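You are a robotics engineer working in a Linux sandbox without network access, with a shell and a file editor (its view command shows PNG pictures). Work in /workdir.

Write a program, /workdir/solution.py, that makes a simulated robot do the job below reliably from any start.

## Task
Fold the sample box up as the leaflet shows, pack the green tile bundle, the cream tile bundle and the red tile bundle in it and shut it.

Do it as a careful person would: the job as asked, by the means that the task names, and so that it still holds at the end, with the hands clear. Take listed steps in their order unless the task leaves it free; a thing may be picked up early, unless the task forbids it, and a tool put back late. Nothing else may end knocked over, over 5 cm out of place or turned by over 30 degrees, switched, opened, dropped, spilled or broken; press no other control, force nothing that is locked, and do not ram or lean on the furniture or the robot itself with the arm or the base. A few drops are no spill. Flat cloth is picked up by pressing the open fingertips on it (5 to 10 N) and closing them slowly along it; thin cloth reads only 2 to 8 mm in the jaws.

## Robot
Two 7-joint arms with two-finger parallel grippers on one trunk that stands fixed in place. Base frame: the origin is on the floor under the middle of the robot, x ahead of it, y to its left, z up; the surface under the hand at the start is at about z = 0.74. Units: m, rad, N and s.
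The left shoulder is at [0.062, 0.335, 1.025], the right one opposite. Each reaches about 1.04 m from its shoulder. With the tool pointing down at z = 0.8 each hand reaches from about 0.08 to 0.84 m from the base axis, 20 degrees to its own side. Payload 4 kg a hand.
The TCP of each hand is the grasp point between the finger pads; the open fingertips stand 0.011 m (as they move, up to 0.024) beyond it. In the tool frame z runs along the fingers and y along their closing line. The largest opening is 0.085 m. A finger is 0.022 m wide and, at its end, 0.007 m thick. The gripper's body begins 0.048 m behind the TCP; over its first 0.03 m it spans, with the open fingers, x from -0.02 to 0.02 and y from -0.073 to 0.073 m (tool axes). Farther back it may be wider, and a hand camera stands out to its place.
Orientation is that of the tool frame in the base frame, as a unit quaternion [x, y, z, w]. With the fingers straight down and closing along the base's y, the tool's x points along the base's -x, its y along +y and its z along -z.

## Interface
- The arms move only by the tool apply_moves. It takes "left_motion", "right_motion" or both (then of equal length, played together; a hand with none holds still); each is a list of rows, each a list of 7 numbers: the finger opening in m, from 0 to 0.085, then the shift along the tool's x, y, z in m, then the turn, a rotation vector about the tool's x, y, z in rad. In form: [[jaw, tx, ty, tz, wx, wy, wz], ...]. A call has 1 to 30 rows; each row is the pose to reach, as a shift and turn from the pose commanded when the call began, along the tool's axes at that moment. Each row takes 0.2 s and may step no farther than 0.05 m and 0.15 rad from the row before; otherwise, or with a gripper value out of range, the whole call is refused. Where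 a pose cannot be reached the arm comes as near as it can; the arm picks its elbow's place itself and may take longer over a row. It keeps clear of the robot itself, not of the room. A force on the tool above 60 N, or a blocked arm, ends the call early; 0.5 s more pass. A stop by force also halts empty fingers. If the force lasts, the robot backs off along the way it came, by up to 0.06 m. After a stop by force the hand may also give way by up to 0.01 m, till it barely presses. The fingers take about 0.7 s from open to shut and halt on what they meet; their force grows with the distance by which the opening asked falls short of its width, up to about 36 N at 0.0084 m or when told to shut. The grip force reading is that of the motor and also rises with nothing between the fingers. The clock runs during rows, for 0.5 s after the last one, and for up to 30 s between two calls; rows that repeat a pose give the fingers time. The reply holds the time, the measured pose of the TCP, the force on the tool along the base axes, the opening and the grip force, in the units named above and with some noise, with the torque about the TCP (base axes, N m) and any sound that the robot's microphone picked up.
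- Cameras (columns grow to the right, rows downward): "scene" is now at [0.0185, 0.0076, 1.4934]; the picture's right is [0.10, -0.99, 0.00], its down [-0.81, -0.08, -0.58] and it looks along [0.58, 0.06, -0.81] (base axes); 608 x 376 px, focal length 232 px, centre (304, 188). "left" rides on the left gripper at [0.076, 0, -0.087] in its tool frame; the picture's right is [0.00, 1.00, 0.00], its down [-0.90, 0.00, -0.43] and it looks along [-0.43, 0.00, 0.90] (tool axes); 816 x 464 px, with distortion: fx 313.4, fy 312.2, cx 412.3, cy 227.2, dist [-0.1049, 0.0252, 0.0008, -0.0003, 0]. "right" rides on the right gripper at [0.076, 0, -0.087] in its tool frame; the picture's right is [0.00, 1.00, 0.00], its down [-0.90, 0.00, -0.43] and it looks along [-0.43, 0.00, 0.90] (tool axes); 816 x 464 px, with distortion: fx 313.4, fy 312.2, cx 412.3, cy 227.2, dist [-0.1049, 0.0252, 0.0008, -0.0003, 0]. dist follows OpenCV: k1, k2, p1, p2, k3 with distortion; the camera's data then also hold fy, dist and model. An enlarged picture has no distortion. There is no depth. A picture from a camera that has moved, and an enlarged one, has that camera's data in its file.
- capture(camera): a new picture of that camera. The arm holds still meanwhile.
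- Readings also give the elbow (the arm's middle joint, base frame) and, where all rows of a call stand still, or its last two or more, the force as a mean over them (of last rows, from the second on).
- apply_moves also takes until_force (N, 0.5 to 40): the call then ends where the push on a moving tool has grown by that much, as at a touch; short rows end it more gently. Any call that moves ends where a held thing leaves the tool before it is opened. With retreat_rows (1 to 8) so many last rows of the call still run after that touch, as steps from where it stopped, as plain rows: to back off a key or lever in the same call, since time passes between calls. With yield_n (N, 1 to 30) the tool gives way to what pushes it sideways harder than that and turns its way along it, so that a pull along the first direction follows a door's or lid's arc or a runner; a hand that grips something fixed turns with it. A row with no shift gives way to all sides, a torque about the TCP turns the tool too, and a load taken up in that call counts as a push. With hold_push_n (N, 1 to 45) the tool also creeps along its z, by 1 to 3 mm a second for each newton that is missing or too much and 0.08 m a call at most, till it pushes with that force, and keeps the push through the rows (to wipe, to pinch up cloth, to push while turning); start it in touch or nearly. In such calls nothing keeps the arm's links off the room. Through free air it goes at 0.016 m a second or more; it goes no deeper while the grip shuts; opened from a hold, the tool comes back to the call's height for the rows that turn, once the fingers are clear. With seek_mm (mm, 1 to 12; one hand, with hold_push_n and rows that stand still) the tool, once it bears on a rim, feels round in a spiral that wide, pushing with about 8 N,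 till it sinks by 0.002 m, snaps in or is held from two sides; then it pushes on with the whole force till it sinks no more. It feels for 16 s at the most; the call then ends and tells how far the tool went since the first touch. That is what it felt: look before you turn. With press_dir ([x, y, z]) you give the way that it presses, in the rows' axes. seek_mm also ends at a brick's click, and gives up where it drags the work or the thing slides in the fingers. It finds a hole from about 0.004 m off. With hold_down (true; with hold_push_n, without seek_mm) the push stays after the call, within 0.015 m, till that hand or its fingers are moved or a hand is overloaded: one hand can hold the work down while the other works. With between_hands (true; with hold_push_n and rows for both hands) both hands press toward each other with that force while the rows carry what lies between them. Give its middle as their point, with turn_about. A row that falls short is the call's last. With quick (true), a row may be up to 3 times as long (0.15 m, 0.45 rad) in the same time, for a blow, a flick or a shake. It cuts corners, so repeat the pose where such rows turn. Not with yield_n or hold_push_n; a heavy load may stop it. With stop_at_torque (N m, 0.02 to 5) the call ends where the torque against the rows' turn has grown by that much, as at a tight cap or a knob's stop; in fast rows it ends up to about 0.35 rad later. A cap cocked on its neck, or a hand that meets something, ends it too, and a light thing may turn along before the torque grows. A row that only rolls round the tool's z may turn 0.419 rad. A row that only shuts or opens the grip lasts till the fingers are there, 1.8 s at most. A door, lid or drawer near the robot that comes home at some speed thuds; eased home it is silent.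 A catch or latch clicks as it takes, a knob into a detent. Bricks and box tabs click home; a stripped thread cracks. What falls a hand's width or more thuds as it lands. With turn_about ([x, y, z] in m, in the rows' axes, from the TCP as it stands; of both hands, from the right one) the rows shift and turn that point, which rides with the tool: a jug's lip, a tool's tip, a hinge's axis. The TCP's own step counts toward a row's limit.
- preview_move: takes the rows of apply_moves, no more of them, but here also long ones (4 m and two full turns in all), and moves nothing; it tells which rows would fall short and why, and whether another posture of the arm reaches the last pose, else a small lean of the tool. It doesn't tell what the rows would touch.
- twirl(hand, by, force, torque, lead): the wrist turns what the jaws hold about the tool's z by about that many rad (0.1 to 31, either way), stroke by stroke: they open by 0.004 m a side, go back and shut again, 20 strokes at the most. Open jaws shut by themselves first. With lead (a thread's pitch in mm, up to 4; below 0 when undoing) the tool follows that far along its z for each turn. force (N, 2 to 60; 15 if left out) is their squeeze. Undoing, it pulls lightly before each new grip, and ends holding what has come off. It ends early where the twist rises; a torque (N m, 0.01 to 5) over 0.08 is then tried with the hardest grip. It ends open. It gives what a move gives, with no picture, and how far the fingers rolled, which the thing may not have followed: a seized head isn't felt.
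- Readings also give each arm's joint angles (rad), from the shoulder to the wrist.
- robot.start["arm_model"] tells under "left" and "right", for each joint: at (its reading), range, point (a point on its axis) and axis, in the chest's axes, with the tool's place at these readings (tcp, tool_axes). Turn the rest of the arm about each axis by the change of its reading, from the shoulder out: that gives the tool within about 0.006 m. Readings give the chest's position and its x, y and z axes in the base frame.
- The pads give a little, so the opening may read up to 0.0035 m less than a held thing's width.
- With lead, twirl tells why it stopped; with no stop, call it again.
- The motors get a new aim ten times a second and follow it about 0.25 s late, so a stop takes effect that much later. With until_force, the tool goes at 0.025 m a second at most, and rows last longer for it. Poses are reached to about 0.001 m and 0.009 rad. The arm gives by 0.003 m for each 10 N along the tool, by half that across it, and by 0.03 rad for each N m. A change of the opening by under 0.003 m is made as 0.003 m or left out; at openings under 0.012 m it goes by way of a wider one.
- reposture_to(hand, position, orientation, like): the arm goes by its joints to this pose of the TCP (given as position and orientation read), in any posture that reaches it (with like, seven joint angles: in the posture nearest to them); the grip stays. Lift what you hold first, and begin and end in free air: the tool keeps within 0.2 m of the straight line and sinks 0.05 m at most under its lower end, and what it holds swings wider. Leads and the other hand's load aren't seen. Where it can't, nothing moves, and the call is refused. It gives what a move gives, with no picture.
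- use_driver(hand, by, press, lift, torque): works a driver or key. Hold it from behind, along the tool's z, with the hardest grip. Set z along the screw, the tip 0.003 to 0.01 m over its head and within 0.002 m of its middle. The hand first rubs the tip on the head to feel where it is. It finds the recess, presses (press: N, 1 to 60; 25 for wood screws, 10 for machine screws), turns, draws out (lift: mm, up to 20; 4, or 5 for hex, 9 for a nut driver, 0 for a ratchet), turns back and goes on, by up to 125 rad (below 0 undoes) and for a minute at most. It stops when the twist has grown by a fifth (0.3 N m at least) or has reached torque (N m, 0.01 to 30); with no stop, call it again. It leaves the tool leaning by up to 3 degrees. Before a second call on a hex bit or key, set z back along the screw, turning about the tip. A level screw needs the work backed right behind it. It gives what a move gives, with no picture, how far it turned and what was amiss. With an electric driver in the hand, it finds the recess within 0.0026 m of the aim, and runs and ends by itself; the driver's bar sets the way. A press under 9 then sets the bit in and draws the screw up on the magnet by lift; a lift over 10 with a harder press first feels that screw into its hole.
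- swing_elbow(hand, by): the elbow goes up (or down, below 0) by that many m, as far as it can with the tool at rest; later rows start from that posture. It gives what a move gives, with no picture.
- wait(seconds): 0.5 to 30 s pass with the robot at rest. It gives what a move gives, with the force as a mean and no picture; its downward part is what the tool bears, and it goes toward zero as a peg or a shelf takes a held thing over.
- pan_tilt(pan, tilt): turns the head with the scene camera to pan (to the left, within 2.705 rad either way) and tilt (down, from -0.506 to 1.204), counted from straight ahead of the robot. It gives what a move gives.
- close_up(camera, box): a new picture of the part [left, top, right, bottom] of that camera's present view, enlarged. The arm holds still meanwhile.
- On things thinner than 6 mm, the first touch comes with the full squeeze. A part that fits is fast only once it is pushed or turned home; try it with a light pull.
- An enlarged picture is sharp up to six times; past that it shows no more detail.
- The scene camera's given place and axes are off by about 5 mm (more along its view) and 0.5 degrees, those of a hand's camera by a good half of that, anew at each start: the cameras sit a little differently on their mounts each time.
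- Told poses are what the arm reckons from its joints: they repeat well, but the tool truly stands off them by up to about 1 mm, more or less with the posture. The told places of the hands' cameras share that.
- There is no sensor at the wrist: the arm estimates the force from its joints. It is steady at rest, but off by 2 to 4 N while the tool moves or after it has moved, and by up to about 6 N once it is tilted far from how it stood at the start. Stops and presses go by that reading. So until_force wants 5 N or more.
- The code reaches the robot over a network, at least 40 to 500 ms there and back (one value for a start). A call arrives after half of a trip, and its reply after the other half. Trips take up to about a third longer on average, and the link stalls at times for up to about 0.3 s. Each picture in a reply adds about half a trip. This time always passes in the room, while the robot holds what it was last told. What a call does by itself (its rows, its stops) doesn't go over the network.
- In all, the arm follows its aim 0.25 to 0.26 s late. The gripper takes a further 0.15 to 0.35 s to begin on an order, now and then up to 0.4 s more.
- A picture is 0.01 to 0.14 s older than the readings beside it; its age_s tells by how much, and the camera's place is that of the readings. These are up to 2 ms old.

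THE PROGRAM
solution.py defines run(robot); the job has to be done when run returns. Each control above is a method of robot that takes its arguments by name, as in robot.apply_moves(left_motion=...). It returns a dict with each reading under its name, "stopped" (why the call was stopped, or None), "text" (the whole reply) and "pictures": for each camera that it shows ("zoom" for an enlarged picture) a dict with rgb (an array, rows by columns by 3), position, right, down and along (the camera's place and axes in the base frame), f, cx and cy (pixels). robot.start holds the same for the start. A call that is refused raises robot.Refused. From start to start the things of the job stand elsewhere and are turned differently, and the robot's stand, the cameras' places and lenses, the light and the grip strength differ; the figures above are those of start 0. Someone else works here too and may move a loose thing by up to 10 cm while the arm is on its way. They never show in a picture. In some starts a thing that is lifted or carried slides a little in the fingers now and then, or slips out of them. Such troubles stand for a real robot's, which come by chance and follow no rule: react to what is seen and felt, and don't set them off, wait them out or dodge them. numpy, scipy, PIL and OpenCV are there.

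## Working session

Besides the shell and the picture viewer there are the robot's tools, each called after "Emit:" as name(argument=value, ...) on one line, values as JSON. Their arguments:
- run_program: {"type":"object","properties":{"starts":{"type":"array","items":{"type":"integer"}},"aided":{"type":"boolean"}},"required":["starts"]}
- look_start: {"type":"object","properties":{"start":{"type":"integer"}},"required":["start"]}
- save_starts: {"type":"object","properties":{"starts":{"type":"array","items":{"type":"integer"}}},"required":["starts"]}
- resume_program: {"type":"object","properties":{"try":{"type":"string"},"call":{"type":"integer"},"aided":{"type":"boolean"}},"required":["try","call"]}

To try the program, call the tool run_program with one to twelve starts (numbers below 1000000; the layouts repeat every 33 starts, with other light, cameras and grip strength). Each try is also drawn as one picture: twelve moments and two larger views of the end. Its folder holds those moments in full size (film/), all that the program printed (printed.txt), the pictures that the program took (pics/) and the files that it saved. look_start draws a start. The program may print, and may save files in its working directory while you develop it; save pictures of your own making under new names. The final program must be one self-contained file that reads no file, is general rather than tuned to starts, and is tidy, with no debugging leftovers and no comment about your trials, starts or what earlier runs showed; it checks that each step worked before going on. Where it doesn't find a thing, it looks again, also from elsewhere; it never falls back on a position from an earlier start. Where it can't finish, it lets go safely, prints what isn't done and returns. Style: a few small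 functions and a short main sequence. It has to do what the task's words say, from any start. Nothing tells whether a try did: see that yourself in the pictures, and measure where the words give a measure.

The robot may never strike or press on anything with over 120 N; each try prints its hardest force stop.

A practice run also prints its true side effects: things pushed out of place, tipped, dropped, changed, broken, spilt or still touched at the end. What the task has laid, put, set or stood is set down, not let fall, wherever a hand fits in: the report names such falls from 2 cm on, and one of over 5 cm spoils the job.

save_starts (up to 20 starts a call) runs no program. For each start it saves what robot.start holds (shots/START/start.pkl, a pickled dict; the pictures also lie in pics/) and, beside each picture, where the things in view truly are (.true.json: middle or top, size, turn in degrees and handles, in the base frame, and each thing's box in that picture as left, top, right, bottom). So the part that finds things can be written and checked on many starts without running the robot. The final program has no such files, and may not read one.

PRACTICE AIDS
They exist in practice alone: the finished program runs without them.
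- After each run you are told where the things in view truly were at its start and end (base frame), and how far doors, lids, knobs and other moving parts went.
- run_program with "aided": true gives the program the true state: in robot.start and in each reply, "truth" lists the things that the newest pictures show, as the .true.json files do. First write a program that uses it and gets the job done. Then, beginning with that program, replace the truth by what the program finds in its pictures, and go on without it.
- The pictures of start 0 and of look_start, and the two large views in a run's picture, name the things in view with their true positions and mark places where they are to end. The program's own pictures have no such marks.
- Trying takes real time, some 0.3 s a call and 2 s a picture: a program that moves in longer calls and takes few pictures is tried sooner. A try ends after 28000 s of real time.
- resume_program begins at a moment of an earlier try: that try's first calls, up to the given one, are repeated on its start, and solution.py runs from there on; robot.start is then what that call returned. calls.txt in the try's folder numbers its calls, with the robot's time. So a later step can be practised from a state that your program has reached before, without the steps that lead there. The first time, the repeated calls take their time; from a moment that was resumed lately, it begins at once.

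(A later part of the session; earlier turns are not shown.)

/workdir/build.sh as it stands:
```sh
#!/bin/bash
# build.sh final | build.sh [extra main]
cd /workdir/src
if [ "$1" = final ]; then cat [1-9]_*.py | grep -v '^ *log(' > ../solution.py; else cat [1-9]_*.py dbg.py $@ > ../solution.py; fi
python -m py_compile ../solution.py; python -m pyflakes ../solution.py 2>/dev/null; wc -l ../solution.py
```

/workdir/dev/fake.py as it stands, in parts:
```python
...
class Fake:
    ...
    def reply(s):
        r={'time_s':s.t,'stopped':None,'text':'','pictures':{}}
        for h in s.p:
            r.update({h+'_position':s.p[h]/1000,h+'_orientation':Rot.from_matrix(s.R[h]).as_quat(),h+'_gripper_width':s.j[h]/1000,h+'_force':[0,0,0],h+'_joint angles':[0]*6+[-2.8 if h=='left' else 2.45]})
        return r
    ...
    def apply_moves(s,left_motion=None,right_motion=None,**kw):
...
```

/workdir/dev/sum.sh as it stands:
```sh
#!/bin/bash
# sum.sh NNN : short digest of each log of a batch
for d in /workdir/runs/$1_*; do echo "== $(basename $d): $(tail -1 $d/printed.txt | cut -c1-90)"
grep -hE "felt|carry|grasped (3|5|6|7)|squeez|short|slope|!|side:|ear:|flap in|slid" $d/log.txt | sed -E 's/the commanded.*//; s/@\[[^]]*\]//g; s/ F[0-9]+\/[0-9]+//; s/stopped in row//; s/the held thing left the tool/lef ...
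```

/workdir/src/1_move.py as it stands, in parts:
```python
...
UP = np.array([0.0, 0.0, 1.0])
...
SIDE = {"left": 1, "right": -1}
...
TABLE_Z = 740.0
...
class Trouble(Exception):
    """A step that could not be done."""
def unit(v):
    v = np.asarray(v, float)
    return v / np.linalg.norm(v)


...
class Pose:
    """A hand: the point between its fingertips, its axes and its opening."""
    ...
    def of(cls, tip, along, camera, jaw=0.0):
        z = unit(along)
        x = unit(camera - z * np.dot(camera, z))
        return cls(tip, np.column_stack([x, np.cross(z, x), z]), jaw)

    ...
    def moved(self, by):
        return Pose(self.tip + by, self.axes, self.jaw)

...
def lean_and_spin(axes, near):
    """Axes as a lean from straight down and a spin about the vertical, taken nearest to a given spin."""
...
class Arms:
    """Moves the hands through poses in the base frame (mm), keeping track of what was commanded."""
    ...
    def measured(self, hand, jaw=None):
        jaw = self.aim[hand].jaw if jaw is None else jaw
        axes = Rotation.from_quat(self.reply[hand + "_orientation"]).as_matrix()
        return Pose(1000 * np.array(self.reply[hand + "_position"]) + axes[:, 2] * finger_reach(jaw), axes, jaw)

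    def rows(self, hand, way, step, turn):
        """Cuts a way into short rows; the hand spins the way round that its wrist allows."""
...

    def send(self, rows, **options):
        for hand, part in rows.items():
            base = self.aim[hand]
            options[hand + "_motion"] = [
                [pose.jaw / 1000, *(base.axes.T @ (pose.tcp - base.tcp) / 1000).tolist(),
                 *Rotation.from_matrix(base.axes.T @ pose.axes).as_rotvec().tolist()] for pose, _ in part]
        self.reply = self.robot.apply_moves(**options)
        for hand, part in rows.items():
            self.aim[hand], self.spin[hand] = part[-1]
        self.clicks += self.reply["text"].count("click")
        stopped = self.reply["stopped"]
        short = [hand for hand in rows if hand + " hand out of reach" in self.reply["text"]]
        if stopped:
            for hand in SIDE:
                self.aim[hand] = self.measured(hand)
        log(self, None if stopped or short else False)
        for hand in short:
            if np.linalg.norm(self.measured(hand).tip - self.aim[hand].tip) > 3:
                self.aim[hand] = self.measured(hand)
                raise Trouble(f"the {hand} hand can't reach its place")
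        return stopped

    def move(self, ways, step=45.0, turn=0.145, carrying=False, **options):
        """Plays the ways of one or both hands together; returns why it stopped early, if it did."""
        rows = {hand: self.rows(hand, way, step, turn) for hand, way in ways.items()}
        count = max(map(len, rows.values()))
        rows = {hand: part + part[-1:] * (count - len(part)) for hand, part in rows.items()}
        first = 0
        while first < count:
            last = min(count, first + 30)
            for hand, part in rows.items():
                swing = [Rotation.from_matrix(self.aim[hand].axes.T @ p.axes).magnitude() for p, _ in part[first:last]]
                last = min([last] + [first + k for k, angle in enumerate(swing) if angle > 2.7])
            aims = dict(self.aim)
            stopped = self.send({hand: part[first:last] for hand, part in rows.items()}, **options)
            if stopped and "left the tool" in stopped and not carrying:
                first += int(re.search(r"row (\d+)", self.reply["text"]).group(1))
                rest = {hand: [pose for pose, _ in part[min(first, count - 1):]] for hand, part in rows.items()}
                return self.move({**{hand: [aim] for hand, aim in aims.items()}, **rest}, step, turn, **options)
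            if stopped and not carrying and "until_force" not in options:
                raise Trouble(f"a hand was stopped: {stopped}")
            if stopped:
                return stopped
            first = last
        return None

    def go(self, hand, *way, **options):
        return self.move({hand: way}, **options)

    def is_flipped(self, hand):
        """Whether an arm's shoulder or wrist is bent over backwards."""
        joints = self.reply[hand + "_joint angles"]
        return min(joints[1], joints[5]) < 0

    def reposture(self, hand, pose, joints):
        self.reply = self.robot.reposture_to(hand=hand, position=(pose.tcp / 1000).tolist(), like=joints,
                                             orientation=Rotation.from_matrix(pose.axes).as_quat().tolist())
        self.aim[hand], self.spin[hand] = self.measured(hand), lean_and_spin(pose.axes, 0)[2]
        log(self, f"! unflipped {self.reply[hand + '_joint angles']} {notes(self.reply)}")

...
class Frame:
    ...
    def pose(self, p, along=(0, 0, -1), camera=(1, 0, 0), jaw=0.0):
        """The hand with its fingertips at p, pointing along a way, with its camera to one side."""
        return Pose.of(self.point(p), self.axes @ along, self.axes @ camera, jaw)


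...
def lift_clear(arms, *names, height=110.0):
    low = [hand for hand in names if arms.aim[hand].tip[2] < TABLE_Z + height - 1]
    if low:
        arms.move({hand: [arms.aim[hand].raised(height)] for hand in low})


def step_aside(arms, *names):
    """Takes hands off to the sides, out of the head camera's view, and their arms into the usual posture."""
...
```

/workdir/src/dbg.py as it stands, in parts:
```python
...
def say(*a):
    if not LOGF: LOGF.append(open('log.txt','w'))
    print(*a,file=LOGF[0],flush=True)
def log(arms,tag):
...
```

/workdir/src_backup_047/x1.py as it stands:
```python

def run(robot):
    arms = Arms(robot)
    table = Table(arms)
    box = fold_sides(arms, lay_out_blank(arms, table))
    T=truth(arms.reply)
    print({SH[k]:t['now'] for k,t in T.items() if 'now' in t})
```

```bash
cd /workdir && cut -c1-220 runs/063_start72/log.txt; dev/sum.sh 063
```

```text
10 ! unflipped [-0.75, 0.387, 0.023, 1.934, -0.005, 0.824, 0.78] : @[600 118 -77   0] green@[602 345 749] cream@[812 347 749] red@[ 645 -297  749]
16 survey edge 420.0 [587.6 116.5  -1.3] {'green': array([591.2, 345.2,   0.2]), 'cream': array([796. , 345.8,   1.1]), 'red': array([ 639.5, -301.2,    0.8])}:
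20 green [599.8 345.5   0.3] 0.34:
26 grasped 47.9:
35 green [656.2 382.5   0.3] 0.31: green@[659 382 749]
43 red [ 644.  -298.8    0.7] 0.28:
49 grasped 47.9:
57 red [ 714.5 -305.8    0.7] 0.27: red@[ 716 -304  749]
62 survey edge 420.0 [587.7 116.2  -1.3] {'green': array([656.2, 382.5,   0.3]), 'cream': array([796. , 345.8,   1.1]), 'red': array([ 714.5, -305.8,    0.7])}:
68 blank [601.5 119.5] -78.3 0.95 edge 432.0:
80 slid (-1, 1) [597.3  70.   -1.6]: @[593  82 -89   0]
84 blank [592.6  83. ] -89.2 0.93 edge 426.0:
96 slid (1, 1) [516.   70.   -1.6]: @[568  82 -97   0]
98 blank [568.   84.4] -97.3 0.99 edge 428.0:
103 survey edge 428.0 [555.   80.6  -1.7] {'green': array([656.2, 382.5,   0.3]), 'cream': array([796. , 345.8,   1.1]), 'red': array([ 714.5, -305.8,    0.7])}:
108 blank [569.3  84.9] -96.9 0.99 edge None:
117 slid (1, -1) [550.1  70.   -1.6]: @[570  84 -95   0]
120 blank [570.1  86. ] -95.1 0.95 edge 427.0:
131 slid (1, -1) [555.8  70.   -1.6]: @[571  86 -94   0]
134 blank [571.6  88.1] -94.2 0.96 edge 426.0:
145 slid (1, -1) [560.   70.   -1.6]: @[573  89 -93   0]
148 blank [572.9  90.5] -93.6 0.95 edge 426.0:
159 slid (1, -1) [562.9  70.   -1.6]: @[569  77 -91   0]
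163 blank [568.2  77.9] -90.9 0.94 edge 426.0:
173 slid (1, 1) [516.   70.   -1.6]: @[550  80 -97   0]
175 blank [523.1  81.4] -91.5 0.41 edge 427.0:
181 survey edge 427.0 [535.5  78.1  -1.7] {'green': array([656.2, 382.5,   0.3]), 'cream': array([796. , 345.8,   1.1]), 'red': array([ 714.5, -305.8,    0.7])}:
186 blank [551.7  82.6] -96.8 0.99 edge 431.0:
196 slid (1, -1) [541.   70.   -1.6]: @[554  77 -93   0]
200 blank [553.7  78.6] -93.1 0.96 edge 427.0:
212 slid (1, -1) [545.1  70.   -1.6]: @[547  70 -90   0]
215 blank [546.9  72.1] -90.2 0.99 edge 427.0:
224 slid (1, 1) [517.   70.   -1.6]: @[536  76 -94   0]
227 blank [536.2  77.4] -94.4 0.96 edge 427.0:
237 slid (1, -1) [537.   70.   -1.6]: @[541  74 -90   0]
== 063_start0: The box is folded, packed and shut.
(1, -1)|(1, 1)|felt 3.4:|felt 5.6:|side: RS=88|side: LS=87|ear: LFE=86|ear: RFE=86|squeezed 9.2: IW=108 WT=72 |ear: LBE=88|ear: RBE=87|! 471 9 (left hand): left; |carry stopped 38.0: green|flap in: LID=81|lid 85 short 0.8: BW=88 LID=85 FL=92|lid 93 short 0.7: BW=89 LID=92 FL=88|shut, slope 0.0:|
== 063_start17: The box is folded, packed and shut.
! unflipped [-0.757, 0.389, 0.017, 1.929, -0.007, 0.827, 0.784] : green cream re|grasped 38.4: red|(1, 1)|(-1, 1)|(1, 1)|felt 4.6:|felt 8.9:|side: RS=90 |side: LS=88|ear: LFE=88|ear: RFE=85|! 293 2 (left hand): left; |squeezed 9.2: IW=109 WT=72|ear: LBE=85|ear: RBE=87|flap in: LID=81 FL=102|! 695 5 (right hand): left; |lid 85 short 1.6: BW=87 LID=85 FL=92|lid 93 short 1.0: LID=94 FL=86|shut, slope 0.0:|
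== 063_start2: The box is folded, packed and shut.
(1, -1)|(1, -1)|(1, -1)|(1, 1)|felt 2.6:|felt 5.8:|side: LS=87 |side: RS=87|ear: RFE=86|ear: LFE=85|squeezed 9.4: IW=108 WT=72 |ear: RBE=86|ear: LBE=87|! 567 1 (left hand): the force on the tool changed by as much as was asked; |flap in: BW=86 LID=81 FL=100|! 666 6 (left hand): left; |lid 85 short 0.3: LID=86 FL=92|lid 93 short 0.1: LID=95 FL=85|shut, slope -4.0:|
== 063_start26: The box is folded, packed and shut.
(1, -1)|(1, 1)|felt 3.3:|felt 6.3:|side: RS=87|side: LS=87 |ear: LFE=85|ear: RFE=87|! 263 1 (left hand): left; |squeezed 9.3: IW=108 WT=72|ear: LBE=85|ear: RBE=86|! 537 9 (left hand): left; |carry stopped 38.4: green|grasped 38.4: cream|! 696 7 (right hand): left; |flap in: LID=83 FL=99|lid 85 short 0.6: BW=90 LID=85 FL=94|lid 93 short -0.0: LID=92 FL=88|shut, slope -1.0:|
== 063_start64: The box is folded, packed and shut.
! unflipped [-0.77, 0.386, 0.005, 1.936, -0.005, 0.819, 0.778] : green cream red|(1, -1)|(1, -1)|(1, 1)|felt 3.7:|felt 6.2:|side: RS=87|side: LS=86|ear: LFE=88|ear: RFE=86|! 270 1 (left hand): left; |squeezed 9.1: IW=107 WT=73|! 300 19 (right hand): left; |ear: LBE=86|ear: RBE=88|flap in: LID=80 FL=105|lid 85 short 2.0: BW=89 LID=83 FL=94|lid 93 short 0.6: LID=93 FL=87|shut, slope 1.0:|
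== 063_start72: Stopped because the flat box could not be brought to the table's edge. Not done: folding t
! unflipped [-0.75, 0.387, 0.023, 1.934, -0.005, 0.824, 0.78] : green cream red|(-1, 1)|(1, 1)|(1, -1)|(1, -1)|(1, -1)|(1, -1)|(1, 1)|(1, -1)|(1, -1)|(1, 1)|(1, -1)|
```

```bash
cd /workdir && cat src/x1.py src/x2.py src/x3.py; head -30 runs/063_start72/calls.txt | cut -c1-200; cut -c1-200 runs/059_start72/log.txt | head -30; tail -2 runs/059_start72/printed.txt
```

```text
def run(robot):
    arms=Arms(robot); box=Frame(421+3.6+4.1-7,-70,np.pi/2)
    arms.aim['right']=arms.measured('right',0)
    global pinch
    real=pinch; pinch=lambda *a:None
    log(arms,'start')
    fold_back(arms,box)

_run=run
def run(robot):
    global ARM, work_place
    edge=table_edge([robot.start['pictures']['scene']]) or 430
    ARM=712-(585-edge)
    work_place=lambda edge,s: Frame(edge+55,-70*s,np.pi/2*s)
    say('ARM',ARM,edge)
    _run(robot)
def run(robot):
    arms=Arms(robot)
    arms.spin={h:0.0 for h in SIDE}
    def J(t): print(t,round(arms.reply['time_s'],1),*[np.round(arms.reply[h+'_joint angles'],2).tolist() for h in SIDE],arms.measured('left').tip,arms.reply['stopped'])
    J('start')
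    try:
        step_aside(arms,'left'); J('aside')
        print(notes(arms.reply)[:300])
        arms.go('left',Pose.of([500,300,TABLE_Z+140],-UP,A,OPEN)); J('moved')
    except (Trouble,robot.Refused) as e: print('refused',e); J('ref')
1 1.2 s pan_tilt
2 10.1 s reposture_to
3 14.8 s apply_moves
4 16.4 s apply_moves
5 16.7 s capture
6 20.4 s apply_moves
7 20.8 s capture
8 22.6 s apply_moves
9 24.5 s apply_moves
10 26.4 s apply_moves
11 28.6 s apply_moves
12 30.4 s apply_moves
13 32.1 s apply_moves
14 33.4 s apply_moves
15 35.1 s apply_moves
16 35.5 s capture
17 37.0 s apply_moves
18 39.6 s apply_moves
19 42.8 s apply_moves
20 43.2 s capture
21 45.0 s apply_moves
22 46.9 s apply_moves
23 48.7 s apply_moves
24 50.8 s apply_moves
25 52.6 s apply_moves
26 54.3 s apply_moves
27 55.6 s apply_moves
28 56.9 s apply_moves
29 57.2 s capture
30 58.6 s apply_moves
   J 5 left [1.65, -0.52, 1.98, 1.96, 0.56, 1.03, 0.62] [360 546 912]
   J 6 left [1.67, -0.54, 2.21, 1.96, 0.54, 0.92, 0.26] [340 600 880]
14 unflipped [1.669, -0.541, 2.213, 1.955, 0.543, 0.922, 0.265] [-0.768, 0.387, -0.003, 1.932, 0.009, 0.824, 0.759] : @[600 118 -77   0] green@[602 345 749] cream@[812 347 749] red@[ 645 -297  749]

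moved 16.2 [-0.01, 0.49, -0.12, 1.75, 0.08, 0.9, -0.14] [-0.53, 0.39, 0.32, 1.94, -0.16, 0.83, 0.94] [500.3 299.7 880.4] None
```

View /workdir/runs/063_start72/film.png

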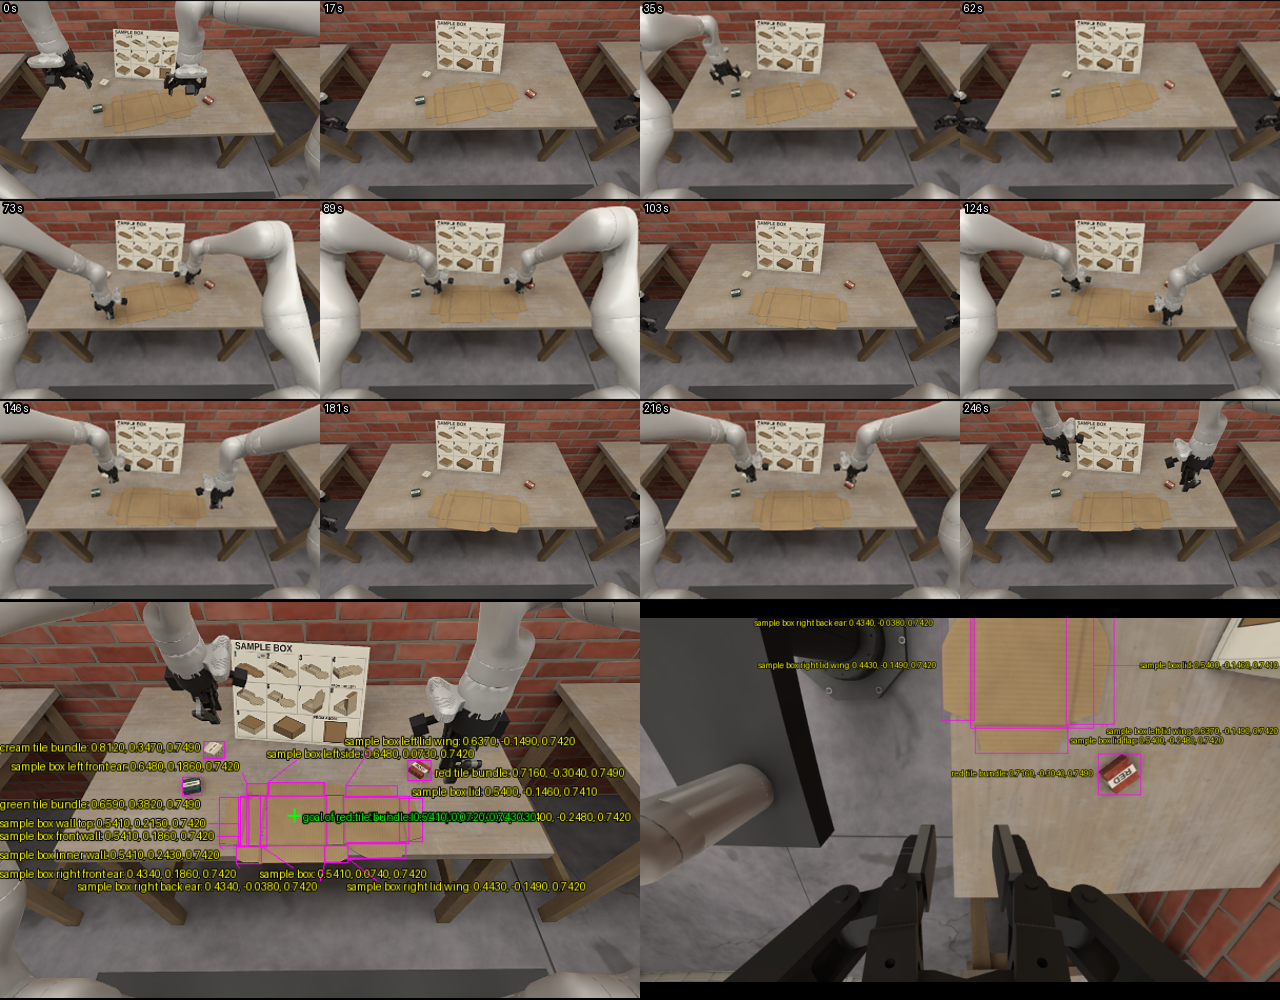

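```bash
cd /workdir && cat > src/x4.py <<'EOF'
_send=Arms.send
def send(self,rows,**o):
    s=_send(self,rows,**o)
    out=f"{self.reply['time_s']:.1f} {s and s[:20]}"
    for h in SIDE:
        m=self.measured(h); a=self.aim[h]
        out+=f" | {h} aim {a.tip.round(1)} d {(m.tip-a.tip).round(1)} r {(1000*Rotation.from_matrix(m.axes@a.axes.T).as_rotvec()).round(0)} F {np.round(self.reply[h+'_force'])}"
    say(out)
    if self.reply['time_s']>97: raise Trouble('enough')
    return s
Arms.send=send
EOF
./build.sh x4.py
```

```text
1287 ../solution.py
```

Emit:
run_program(starts=[72], aided=true)

```text
start 72: the program ran to its end; ended at 102 s after 54 calls; force stops 0; side effects: none; picture: runs/064_start72/film.png
truly, at the start (base frame, m): sample box middle [0.6, 0.118, 0.741], turned -167.0 degrees; green tile bundle middle [0.602, 0.345, 0.749], turned -165.0 degrees; sample box inside top [0.601, 0.116, 0.743], turned -167.0 degrees; cream tile bundle middle [0.812, 0.347, 0.749], turned 64.0 degrees; red tile bundle middle [0.645, -0.297, 0.749], turned 133.0 degrees; sample box right lid wing middle [0.554, -0.121, 0.741], turned to 0.0 degrees (shut 90.0, open 0.0); sample box right back ear middle [0.52, -0.015, 0.741], turned to 0.0 degrees (shut 90.0, open 0.0); sample box right front ear middle [0.471, 0.204, 0.741], turned to -0.0 degrees (shut 90.0, open 0.0); sample box inner wall middle [0.563, 0.283, 0.741], turned to -0.0 degrees (shut 90.0, open 0.0); sample box right side middle [0.496, 0.095, 0.741], turned to -0.0 degrees (shut 90.0, open 0.0); sample box lid middle [0.648, -0.096, 0.741], turned to 0.0 degrees (shut 90.0, open 0.0); sample box wall top middle [0.57, 0.256, 0.741], turned to -0.0 degrees (shut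 90.0, open 0.0); sample box back wall middle [0.625, 0.008, 0.741], turned to -0.0 degrees (shut 90.0, open 0.0); sample box front wall middle [0.576, 0.227, 0.741], turned to -0.0 degrees (shut 90.0, open 0.0); sample box lid flap middle [0.67, -0.196, 0.741], turned to 0.0 degrees (shut 90.0, open 0.0); sample box left front ear middle [0.68, 0.251, 0.741], turned to -0.0 degrees (shut 90.0, open 0.0)
truly, at the end (base frame, m): sample box middle [0.594, 0.07, 0.742], turned 180.0 degrees; green tile bundle middle [0.659, 0.382, 0.749], turned -165.0 degrees; sample box inside top [0.594, 0.068, 0.743], turned 180.0 degrees; cream tile bundle middle [0.812, 0.347, 0.749], turned 64.0 degrees; red tile bundle middle [0.716, -0.304, 0.749], turned 133.0 degrees; sample box left front ear middle [0.702, 0.182, 0.742], turned to 0.0 degrees (shut 90.0, open 0.0); sample box lid flap middle [0.593, -0.252, 0.742], turned to 0.0 degrees (shut 90.0, open 0.0); sample box left lid wing middle [0.69, -0.153, 0.742], turned to 0.0 degrees (shut 90.0, open 0.0); sample box inner wall middle [0.595, 0.24, 0.742], turned to 0.1 degrees (shut 90.0, open 0.0); sample box wall top middle [0.595, 0.211, 0.742], turned to -0.1 degrees (shut 90.0, open 0.0); sample box front wall middle [0.595, 0.182, 0.742], turned to 0.0 degrees (shut 90.0, open 0.0); sample box lid middle [0.593, -0.149, 0.741], turned to 0.0 degrees (shut 90.0, open 0.0); sample box left side middle [0.702, 0.069, 0.742], turned to 0.0 degrees (shut 90.0, open 0.0); sample box right lid wing middle [0.496, -0.152, 0.742], turned to 0.0 degrees (shut 90.0, open 0.0); sample box left back ear middle [0.701, -0.042, 0.742], turned to 0.1 degrees (shut 90.0, open 0.0); sample box right front ear middle [0.488, 0.183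, 0.742], turned to 0.1 degrees (shut 90.0, open 0.0)
truly, parts that move: sample box right lid wing turns from 90 (shut) to 0 (open) degrees: 0 at the start, 0 to 0 on the way, 0 at the end; sample box right back ear turns from 90 (shut) to 0 (open) degrees: 0 at the start, 0 to 0 on the way, 0 at the end; sample box right front ear turns from 90 (shut) to 0 (open) degrees: -0 at the start, -0 to 0.1 on the way, 0.1 at the end; sample box inner wall turns from 90 (shut) to 0 (open) degrees: -0 at the start, -0 to 0.1 on the way, 0.1 at the end; sample box right side turns from 90 (shut) to 0 (open) degrees: -0 at the start, -0 to -0 on the way, 0 at the end; sample box lid turns from 90 (shut) to 0 (open) degrees: 0 at the start, 0 to 0 on the way, 0 at the end; sample box wall top turns from 90 (shut) to 0 (open) degrees: -0 at the start, -0.1 to 0.1 on the way, -0.1 at the end; sample box back wall turns from 90 (shut) to 0 (open) degrees: -0 at the start, -0 to -0 on the way, -0 at the end
The left hand could not be taken clear: enough
The right hand could not be taken clear: enough
Stopped because enough. Not done: folding the box, packing the tile bundles, shutting the lid.
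```

```bash
cd /workdir && cut -c1-230 runs/064_start72/log.txt | sed -E 's/ +/ /g' | awk 'NR<8 || NR>34'
```

```text
10 ! unflipped [-0.75, 0.387, 0.023, 1.934, -0.005, 0.824, 0.78] : @[600 118 -77 0] green@[602 345 749] cream@[812 347 749] red@[ 645 -297 749]
14.7 None | left aim [340. 600. 880.] d [ 0.7 0. -0.1] r [ 2. -4. 4.] F [-0. 1. -0.] | right aim [ 359.1 -512.5 905.4] d [-0.2 -0.2 -0.3] r [ 3. -3. -2.] F [1. 2. 2.]
16.5 None | left aim [340. 600. 880.] d [ 0.8 -0.2 -0. ] r [ 2. -4. 4.] F [-0. 1. -1.] | right aim [ 340. -600. 880.] d [-0.3 -0.5 -0. ] r [2. 2. 2.] F [-0. 0. 2.]
16 survey edge 420.0 [587.6 116.5 -1.3] {'green': array([591.2, 345.2, 0.2]), 'cream': array([796. , 345.8, 1.1]), 'red': array([ 639.5, -301. , 0.8])}:
20.5 None | left aim [591.2 345.2 837. ] d [2. 0.6 2.3] r [-1. -6. 2.] F [-1. 1. 1.] | right aim [ 340. -600. 880.] d [-0.2 -0.3 -0.1] r [0. 2. 4.] F [-1. 1. 3.]
20 green [599.2 345.2 0.3] 0.34:
22.6 None | left aim [599.2 345.2 772. ] d [2. 0.7 2.1] r [-1. -4. 6.] F [-1. 2. -0.] | right aim [ 340. -600. 880.] d [-0.1 -0.1 -0.1] r [0. 2. 4.] F [-1. 1. 3.]
67 blank [601.5 119.7] -78.3 0.95 edge 432.0:
69.7 None | left aim [469. 263.8 748.3] d [2.9 0.2 1.1] r [-3. -3. 3.] F [ 0. 2. -0.] | right aim [ 760.2 -174.2 750.1] d [-0.2 -0.4 -0.1] r [-2. 4. 3.] F [-1. -0. -0.]
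71.7 None | left aim [486.7 252.1 739.3] d [2.4 0.3 3.2] r [-3. -3. 3.] F [-1. 2. 2.] | right aim [ 742.5 -162.6 741.1] d [ 0.3 -2.5 -0.4] r [-4. 2. 3.] F [ 0. -2. 0.]
76.8 None | left aim [511.8 223. 739.3] d [ 3.5 -0.1 3.5] r [-3. -6. 7.] F [-2. 1. 4.] | right aim [ 678.1 -235. 741.1] d [1.2 1.2 2.4] r [ 4. -3. 1.] F [0. 2. 4.]
78.4 None | left aim [503.8 231. 809.3] d [ 2. -0.1 1.7] r [-6. -6. 7.] F [-0. 1. -0.] | right aim [ 686.1 -243. 811.1] d [-0.7 -0.1 0.5] r [ 3. 4. -1.] F [0. 0. 0.]
78 slid (-1, 1) [597.3 70. -1.6]: @[596 96 -86 0]
79.5 None | left aim [503.8 231. 850. ] d [2.5 0.8 2.4] r [-4. -7. 7.] F [0. 2. 1.] | right aim [ 686.1 -243. 850. ] d [-0.3 0.1 -0.6] r [ 3. 4. -1.] F [-1. 0. 0.]
81.5 None | left aim [698.6 238. 866.1] d [2.2 1. 2.7] r [-1. -2. 7.] F [-0. 3. 0.] | right aim [ 693.1 -250. 866.1] d [-0.3 -0.4 0.4] r [ 3. 4. -1.] F [-0. 1. 1.]
82 blank [595.6 98.5] -86.6 0.99 edge 426.0:
84.9 None | left aim [485.2 260.2 748.3] d [2.7 0.3 1.4] r [ 2. -7. 2.] F [-0. 0. -0.] | right aim [ 710.4 -215.2 750.1] d [-0. -0.1 0.3] r [ 5. -3. -1.] F [-1. 0. 2.]
87.0 None | left aim [501.1 246.1 739.3] d [2.1 1.4 1.7] r [ 4. -7. 4.] F [-2. 2. 1.] | right aim [ 694.6 -201.1 741.1] d [ 0.2 -1.3 -0.4] r [ 2. -3. -3.] F [ 2. -2. 0.]
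90.1 None | left aim [508.9 223. 739.3] d [2.3 1.2 1.8] r [ 4. -7. 3.] F [-1. 5. 0.] | right aim [ 675.2 -235. 741.1] d [ 0.3 -1.1 -0.1] r [-3. -6. -6.] F [ 0. -1. 1.]
91.8 None | left aim [500.9 231. 809.3] d [2.3 0.4 2. ] r [ 0. -8. 3.] F [-1. 1. 0.] | right aim [ 683.2 -243. 811.1] d [-0.6 -0.3 0.2] r [ 0. 1. -1.] F [-1. -1. -0.]
92 slid (-1, 1) [594.4 70. -1.6]: @[594 70 -90 0]
92.8 None | left aim [500.9 231. 850. ] d [2.1 0.4 2.1] r [-1. -7. 3.] F [-0. 2. -2.] | right aim [ 683.2 -243. 850. ] d [-0. -0.1 -0.6] r [ 0. 1. -1.] F [-0. -0. -0.]
94.9 None | left aim [695.7 238. 866.1] d [2.1 1.6 2.9] r [-2. -3. 3.] F [ 0. 2. -0.] | right aim [ 690.2 -250. 866.1] d [-0.1 -0. -0.2] r [ 0. 1. -1.] F [-1. 1. 1.]
95 blank [594.2 72.2] -90.7 0.99 edge 426.0:
97.6 None | left aim [697.6 238.9 750.1] d [3. 1.1 3.3] r [-4. -6. 8.] F [0. 1. 2.] | right aim [ 686. -249. 750.1] d [0.4 0.1 0.5] r [-1. -2. 2.] F [-1. 1. 1.]
99.5 None | left aim [700.4 240. 753.9] d [2.4 1.2 2.9] r [ 0. -4. 9.] F [-0. 1. 1.] | right aim [ 686. -249. 750.1] d [-0.1 -0.2 0.1] r [-0. -0. 3.] F [-0. 1. 0.]
101.4 None | left aim [700.4 240. 753.9] d [2.5 1.2 3. ] r [ 0. -4. 9.] F [-0. 1. 1.] | right aim [ 685.7 -249.2 750.7] d [0. 0. 0.] r [ 0. 0. -0.] F [-0. 1. 0.]
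```

```bash
cd /workdir && python - <<'EOF'
import re
p='src/1_move.py'; s=open(p).read()
s=s.replace("self.aim[hand], self.spin[hand] = self.measured(hand), lean_and_spin(pose.axes, 0)[2]","self.aim[hand], self.spin[hand] = pose, lean_and_spin(pose.axes, 0)[2]")
open(p,'w').write(s)
EOF
cat > src/x5.py <<'EOF'
def run(robot):
    arms=Arms(robot)
    def tour(tag):
        D={h:[] for h in SIDE}; R={h:[] for h in SIDE}
        for x,y in ((650,200),(450,200),(650,500),(450,500),(550,350)):
            arms.move({h:[Pose.of([x,y*s,TABLE_Z+150],-UP,A,0)] for h,s in SIDE.items()})
            for h in SIDE:
                m=arms.measured(h); a=arms.aim[h]
                D[h].append(m.tip-a.tip); R[h].append(1000*Rotation.from_matrix(m.axes@a.axes.T).as_rotvec())
        for h in SIDE: print(tag,h,'d',np.mean(D[h],0),'max',np.abs(D[h]).max(0),'r',np.mean(R[h],0))
    print([arms.is_flipped(h) for h in SIDE])
    step_aside(arms,*SIDE)
    tour('start')
    for k in range(3):
        arms.go('left',Pose.of([500,480,TABLE_Z+15],-UP,A,0))
        s=arms.go('left',Pose.of([500,480,TABLE_Z-15],-UP,A,0),until_force=10)
        print(s, arms.reply['left_force'])
        lift_clear(arms,'left')
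        tour('stop')
EOF
./build.sh x5.py
```

```text
1295 ../solution.py
```

Emit:
run_program(starts=[72,64], aided=true)

```text
start 72: the program ran to its end; ended at 92 s after 32 calls; force stops 0; side effects: none; picture: runs/065_start72/film.png
truly, at the start (base frame, m): sample box middle [0.6, 0.118, 0.741], turned -167.0 degrees; green tile bundle middle [0.602, 0.345, 0.749], turned -165.0 degrees; sample box inside top [0.601, 0.116, 0.743], turned -167.0 degrees; cream tile bundle middle [0.812, 0.347, 0.749], turned 64.0 degrees; red tile bundle middle [0.645, -0.297, 0.749], turned 133.0 degrees; sample box right lid wing middle [0.554, -0.121, 0.741], turned to 0.0 degrees (shut 90.0, open 0.0); sample box right back ear middle [0.52, -0.015, 0.741], turned to 0.0 degrees (shut 90.0, open 0.0); sample box right front ear middle [0.471, 0.204, 0.741], turned to -0.0 degrees (shut 90.0, open 0.0); sample box inner wall middle [0.563, 0.283, 0.741], turned to -0.0 degrees (shut 90.0, open 0.0); sample box right side middle [0.496, 0.095, 0.741], turned to -0.0 degrees (shut 90.0, open 0.0); sample box lid middle [0.648, -0.096, 0.741], turned to 0.0 degrees (shut 90.0, open 0.0); sample box wall top middle [0.57, 0.256, 0.741], turned to -0.0 degrees (shut 90.0, open 0.0); sample box back wall middle [0.625, 0.008, 0.741], turned to -0.0 degrees (shut 90.0, open 0.0); sample box front wall middle [0.576, 0.227, 0.741], turned to -0.0 degrees (shut 90.0, open 0.0); sample box lid flap middle [0.67, -0.196, 0.741], turned to 0.0 degrees (shut 90.0, open 0.0); sample box left front ear middle [0.68, 0.251, 0.741], turned to -0.0 degrees (shut 90.0, open 0.0)
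truly, at the end (base frame, m): sample box middle [0.6, 0.118, 0.741], turned -167.0 degrees; green tile bundle middle [0.602, 0.345, 0.749], turned -165.0 degrees; sample box inside top [0.601, 0.116, 0.743], turned -167.0 degrees; cream tile bundle middle [0.812, 0.347, 0.749], turned 64.0 degrees; red tile bundle middle [0.645, -0.297, 0.749], turned 133.0 degrees; sample box inner wall middle [0.563, 0.283, 0.741], turned to -0.0 degrees (shut 90.0, open 0.0); sample box wall top middle [0.57, 0.256, 0.741], turned to -0.0 degrees (shut 90.0, open 0.0); sample box front wall middle [0.576, 0.227, 0.741], turned to -0.0 degrees (shut 90.0, open 0.0); sample box left front ear middle [0.68, 0.251, 0.741], turned to -0.0 degrees (shut 90.0, open 0.0); sample box right front ear middle [0.471, 0.204, 0.741], turned to -0.0 degrees (shut 90.0, open 0.0); sample box lid flap middle [0.67, -0.196, 0.741], turned to 0.0 degrees (shut 90.0, open 0.0); sample box right lid wing middle [0.554, -0.121, 0.741], turned to 0.0 degrees (shut 90.0, open 0.0); sample box left side middle [0.705, 0.141, 0.741], turned to -0.0 degrees (shut 90.0, open 0.0); sample box right side middle [0.496, 0.095, 0.741], turned to -0.0 degrees (shut 90.0, open 0.0); sample box lid middle [0.648, -0.096, 0.741], turned to 0.0 degrees (shut 90.0, open 0.0); sample box left lid wing middle [0.743, -0.078, 0.741], turned to 0.0 degrees (shut 90.0, open 0.0)
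truly, parts that move: sample box right lid wing turns from 90 (shut) to 0 (open) degrees: 0 at the start, 0 to 0 on the way, 0 at the end; sample box right back ear turns from 90 (shut) to 0 (open) degrees: 0 at the start, 0 to 0 on the way, 0 at the end; sample box right front ear turns from 90 (shut) to 0 (open) degrees: -0 at the start, -0 to -0 on the way, -0 at the end; sample box inner wall turns from 90 (shut) to 0 (open) degrees: -0 at the start, -0 to -0 on the way, -0 at the end; sample box right side turns from 90 (shut) to 0 (open) degrees: -0 at the start, -0 to -0 on the way, -0 at the end; sample box lid turns from 90 (shut) to 0 (open) degrees: 0 at the start, 0 to 0 on the way, 0 at the end; sample box wall top turns from 90 (shut) to 0 (open) degrees: -0 at the start, -0 to -0 on the way, -0 at the end; sample box back wall turns from 90 (shut) to 0 (open) degrees: -0 at the start, -0 to -0 on the way, -0 at the end
[True, False]
start left d [ 0.1 -0.2 -0.1] max [1.2 0.7 0.8] r [4.4 2.  3.2]
start right d [ 0.2  0.2 -0.1] max [0.9 0.7 0.9] r [ 0.4  0.4 -2.4]
stopped in row 1 (left hand): the force on the tool changed by as much as was asked; the commanded pose now lies on the row's line, as far along as the tool got [-1.1, 1.4, 1.8]
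stop left d [-0.5  0.9 -0.8] max [1.2 1.4 1.4] r [-2.8 -2.8  2. ]
stop right d [ 0.3  0.6 -0.9] max [0.7 1.  1.2] r [ 0.  -0.8 -2. ]
stopped in row 1 (left hand): the force on the tool changed by as much as was asked; the commanded pose now lies on the row's line, as far along as the tool got [-1.1, 0.8, 2.1]
stop left d [-0.7  0.1 -1.2] max [1.5 0.8 2.2] r [ 0.8  0.4 -6. ]
stop right d [ 0.2  0.7 -0. ] max [0.7 1.5 0.4] r [ 0.  -1.2 -2. ]
stopped in row 1 (left hand): the force on the tool changed by as much as was asked; the commanded pose now lies on the row's line, as far along as the tool got [-0.7, 0.8, 0.4]
stop left d [-0.   1.3 -0.8] max [0.3 2.3 1.9] r [2.4 1.2 4. ]
stop right d [ 0.3  1.  -0.1] max [0.6 1.6 0.5] r [-0.8 -0.4 -2. ]

start 64: the program ran to its end; ended at 83 s after 32 calls; force stops 0; side effects: none; picture: runs/065_start64/film.png
truly, at the start (base frame, m): sample box middle [0.683, 0.217, 0.741], turned 166.0 degrees; green tile bundle middle [0.722, 0.506, 0.749], turned 153.0 degrees; sample box inside top [0.682, 0.216, 0.743], turned 166.0 degrees; cream tile bundle middle [0.819, 0.421, 0.749], turned 20.0 degrees; red tile bundle middle [0.915, -0.238, 0.749], turned 180.0 degrees; sample box right lid wing middle [0.535, 0.024, 0.741], turned to 0.0 degrees (shut 90.0, open 0.0); sample box lid flap middle [0.605, -0.095, 0.741], turned to 0.0 degrees (shut 90.0, open 0.0); sample box lid middle [0.63, 0.004, 0.741], turned to 0.0 degrees (shut 90.0, open 0.0); sample box right side middle [0.579, 0.243, 0.741], turned to -0.0 degrees (shut 90.0, open 0.0); sample box right front ear middle [0.606, 0.352, 0.741], turned to -0.0 degrees (shut 90.0, open 0.0); sample box right back ear middle [0.552, 0.134,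 0.741], turned to 0.0 degrees (shut 90.0, open 0.0); sample box back wall middle [0.656, 0.108, 0.741], turned to -0.0 degrees (shut 90.0, open 0.0); sample box left lid wing middle [0.723, -0.022, 0.741], turned to 0.0 degrees (shut 90.0, open 0.0); sample box front wall middle [0.71, 0.326, 0.741], turned to -0.0 degrees (shut 90.0, open 0.0); sample box wall top middle [0.717, 0.354, 0.741], turned to -0.0 degrees (shut 90.0, open 0.0); sample box inner wall middle [0.724, 0.382, 0.741], turned to -0.0 degrees (shut 90.0, open 0.0)
truly, at the end (base frame, m): sample box middle [0.683, 0.217, 0.741], turned 166.0 degrees; green tile bundle middle [0.722, 0.506, 0.749], turned 153.0 degrees; sample box inside top [0.682, 0.216, 0.743], turned 166.0 degrees; cream tile bundle middle [0.819, 0.421, 0.749], turned 20.0 degrees; red tile bundle middle [0.915, -0.238, 0.749], turned 180.0 degrees; sample box right front ear middle [0.606, 0.352, 0.741], turned to -0.0 degrees (shut 90.0, open 0.0); sample box right side middle [0.579, 0.243, 0.741], turned to -0.0 degrees (shut 90.0, open 0.0); sample box front wall middle [0.71, 0.326, 0.741], turned to -0.0 degrees (shut 90.0, open 0.0); sample box wall top middle [0.717, 0.354, 0.741], turned to -0.0 degrees (shut 90.0, open 0.0); sample box inner wall middle [0.724, 0.382, 0.741], turned to -0.0 degrees (shut 90.0, open 0.0); sample box right back ear middle [0.552, 0.134, 0.741], turned to 0.0 degrees (shut 90.0, open 0.0); sample box lid flap middle [0.605, -0.095, 0.741], turned to 0.0 degrees (shut 90.0, open 0.0); sample box back wall middle [0.656, 0.108, 0.741], turned to -0.0 degrees (shut 90.0, open 0.0); sample box left front ear middle [0.814, 0.301, 0.741], turned to -0.0 degrees (shut 90.0, open 0.0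); sample box left side middle [0.787, 0.191, 0.741], turned to -0.0 degrees (shut 90.0, open 0.0); sample box right lid wing middle [0.535, 0.024, 0.741], turned to 0.0 degrees (shut 90.0, open 0.0)
truly, parts that move: sample box right lid wing turns from 90 (shut) to 0 (open) degrees: 0 at the start, 0 to 0 on the way, 0 at the end; sample box lid flap turns from 90 (shut) to 0 (open) degrees: 0 at the start, 0 to 0 on the way, 0 at the end; sample box lid turns from 90 (shut) to 0 (open) degrees: 0 at the start, 0 to 0 on the way, 0 at the end; sample box right side turns from 90 (shut) to 0 (open) degrees: -0 at the start, -0 to -0 on the way, -0 at the end; sample box right front ear turns from 90 (shut) to 0 (open) degrees: -0 at the start, -0 to -0 on the way, -0 at the end; sample box right back ear turns from 90 (shut) to 0 (open) degrees: 0 at the start, 0 to 0 on the way, 0 at the end; sample box back wall turns from 90 (shut) to 0 (open) degrees: -0 at the start, -0 to -0 on the way, -0 at the end; sample box left lid wing turns from 90 (shut) to 0 (open) degrees: 0 at the start, 0 to 0 on the way, 0 at the end
[True, False]
start left d [ 0.3  0.5 -0.1] max [0.8 0.8 0.4] r [-0.4 -1.6  0.8]
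start right d [-0.4  0.2 -0.1] max [1.  0.4 0.4] r [-2.4  2.   0.4]
None [1.9, -1.4, -1.0]
stop left d [0.4 0.4 0.3] max [0.8 0.8 0.8] r [ 0.8 -0.4 -0.4]
stop right d [-0.1 -0.   0.2] max [0.3 0.7 0.5] r [-3.6  2.   0. ]
None [1.5, -1.2, -1.6]
stop left d [ 0.1  0.2 -0.1] max [0.4 1.3 0.6] r [ 0.  -0.4 -0.4]
stop right d [-0.1 -0.   0.3] max [0.7 0.6 0.8] r [-2.8  1.2  0. ]
None [1.4, -0.2, -0.3]
stop left d [0.4 0.3 0.2] max [1.  1.4 0.9] r [ 0.4  0.  -0.8]
stop right d [ 0.1 -0.1  0.2] max [0.5 0.7 0.9] r [-2.8  2.8  0.4]
```

```bash
cd /workdir && cat runs/0[4-6]*/log.txt | grep -E '^ +!' | sed -E 's/^ +! [0-9]+ //; s/row [0-9]+/row N/; s/(left|right) hand/H hand/g; s/[0-9.]+ (mm|m|N|rad|degrees)/X/g' | cut -c1-200 | sort | uniq -c | sort -rn | head -20; cat runs/065_start72/calls.txt | tail -12
```

```text
     85 stopped in row N (H hand): the held thing left the tool; the commanded pose is now the measured one
     22 stopped in row N (H hand): the force on the tool changed by as much as was asked; the commanded pose now lies on the row's line, as far along as the tool got
      3 H hand out of reach, approached as far as the arm can: row N (row 1: joint 1 at its end (1 is at the shoulder); short by X and X)
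      2 H hand out of reach, approached as far as the arm can: row N (row 10: joint 1 at its end (1 is at the shoulder); short by X and X)
      1 stops so far: 1, the hardest at X | stopped in row N (H hand): the held thing left the tool; the commanded pose is now the measured one
      1 stops so far: 1, the hardest at X | stopped in row N (H hand): the force on the tool passed its limit at X (the readings are from after the stop); the commanded pose is now the measured one
      1 H hand out of reach, approached as far as the arm can: row N (row 3: joint 5 at its end (1 is at the shoulder); short by X and X)
      1 H hand out of reach, approached as far as the arm can: row N (row 21: joint 7 at its end (1 is at the shoulder); short by X and X)
21 62.4 s apply_moves
22 65.8 s apply_moves
23 68.4 s apply_moves
24 71.0 s apply_moves
25 73.7 s apply_moves
26 75.6 s apply_moves
27 77.9 s apply_moves
28 81.1 s apply_moves
29 83.7 s apply_moves
30 87.1 s apply_moves
31 89.7 s apply_moves
32 91.6 s apply_moves
```

```bash
cd /workdir && python - <<'EOF'
p='src/1_move.py'; s=open(p).read()
old=s[s.index("    def send(self, rows, **options):"):s.index("    def move(self, ways")]
new='''    def send(self, rows, **options):
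        before = dict(self.aim)
        for hand, part in rows.items():
            base = before[hand]
            options[hand + "_motion"] = [
                [pose.jaw / 1000, *(base.axes.T @ (pose.tcp - base.tcp) / 1000).tolist(),
                 *Rotation.from_matrix(base.axes.T @ pose.axes).as_rotvec().tolist()] for pose, _ in part]
        self.reply = self.robot.apply_moves(**options)
        for hand, part in rows.items():
            self.aim[hand], self.spin[hand] = part[-1]
        self.clicks += self.reply["text"].count("click")
        stopped = self.reply["stopped"]
        short = [hand for hand in rows if hand + " hand out of reach" in self.reply["text"]]
        if stopped and "on the row's line" in stopped:
            for hand in rows:
                end = self.aim[hand]
                way = unit(end.tip - before[hand].tip)
                self.aim[hand] = end.moved(way * np.dot(self.measured(hand).tip - end.tip, way))
        elif stopped:
            self.aim = {hand: self.measured(hand) for hand in SIDE}
        log(self, None if stopped or short else False)
        for hand in short:
            if np.linalg.norm(self.measured(hand).tip - self.aim[hand].tip) > 3:
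                self.aim[hand] = self.measured(hand)
                raise Trouble(f"the {hand} hand can't reach its place")
        return stopped

'''
s=s.replace(old,new)
open(p,'w').write(s)
EOF
sed -i 's/\[500,480/[600,580/g' src/x5.py; ./build.sh x5.py
```

```text
1300 ../solution.py
```

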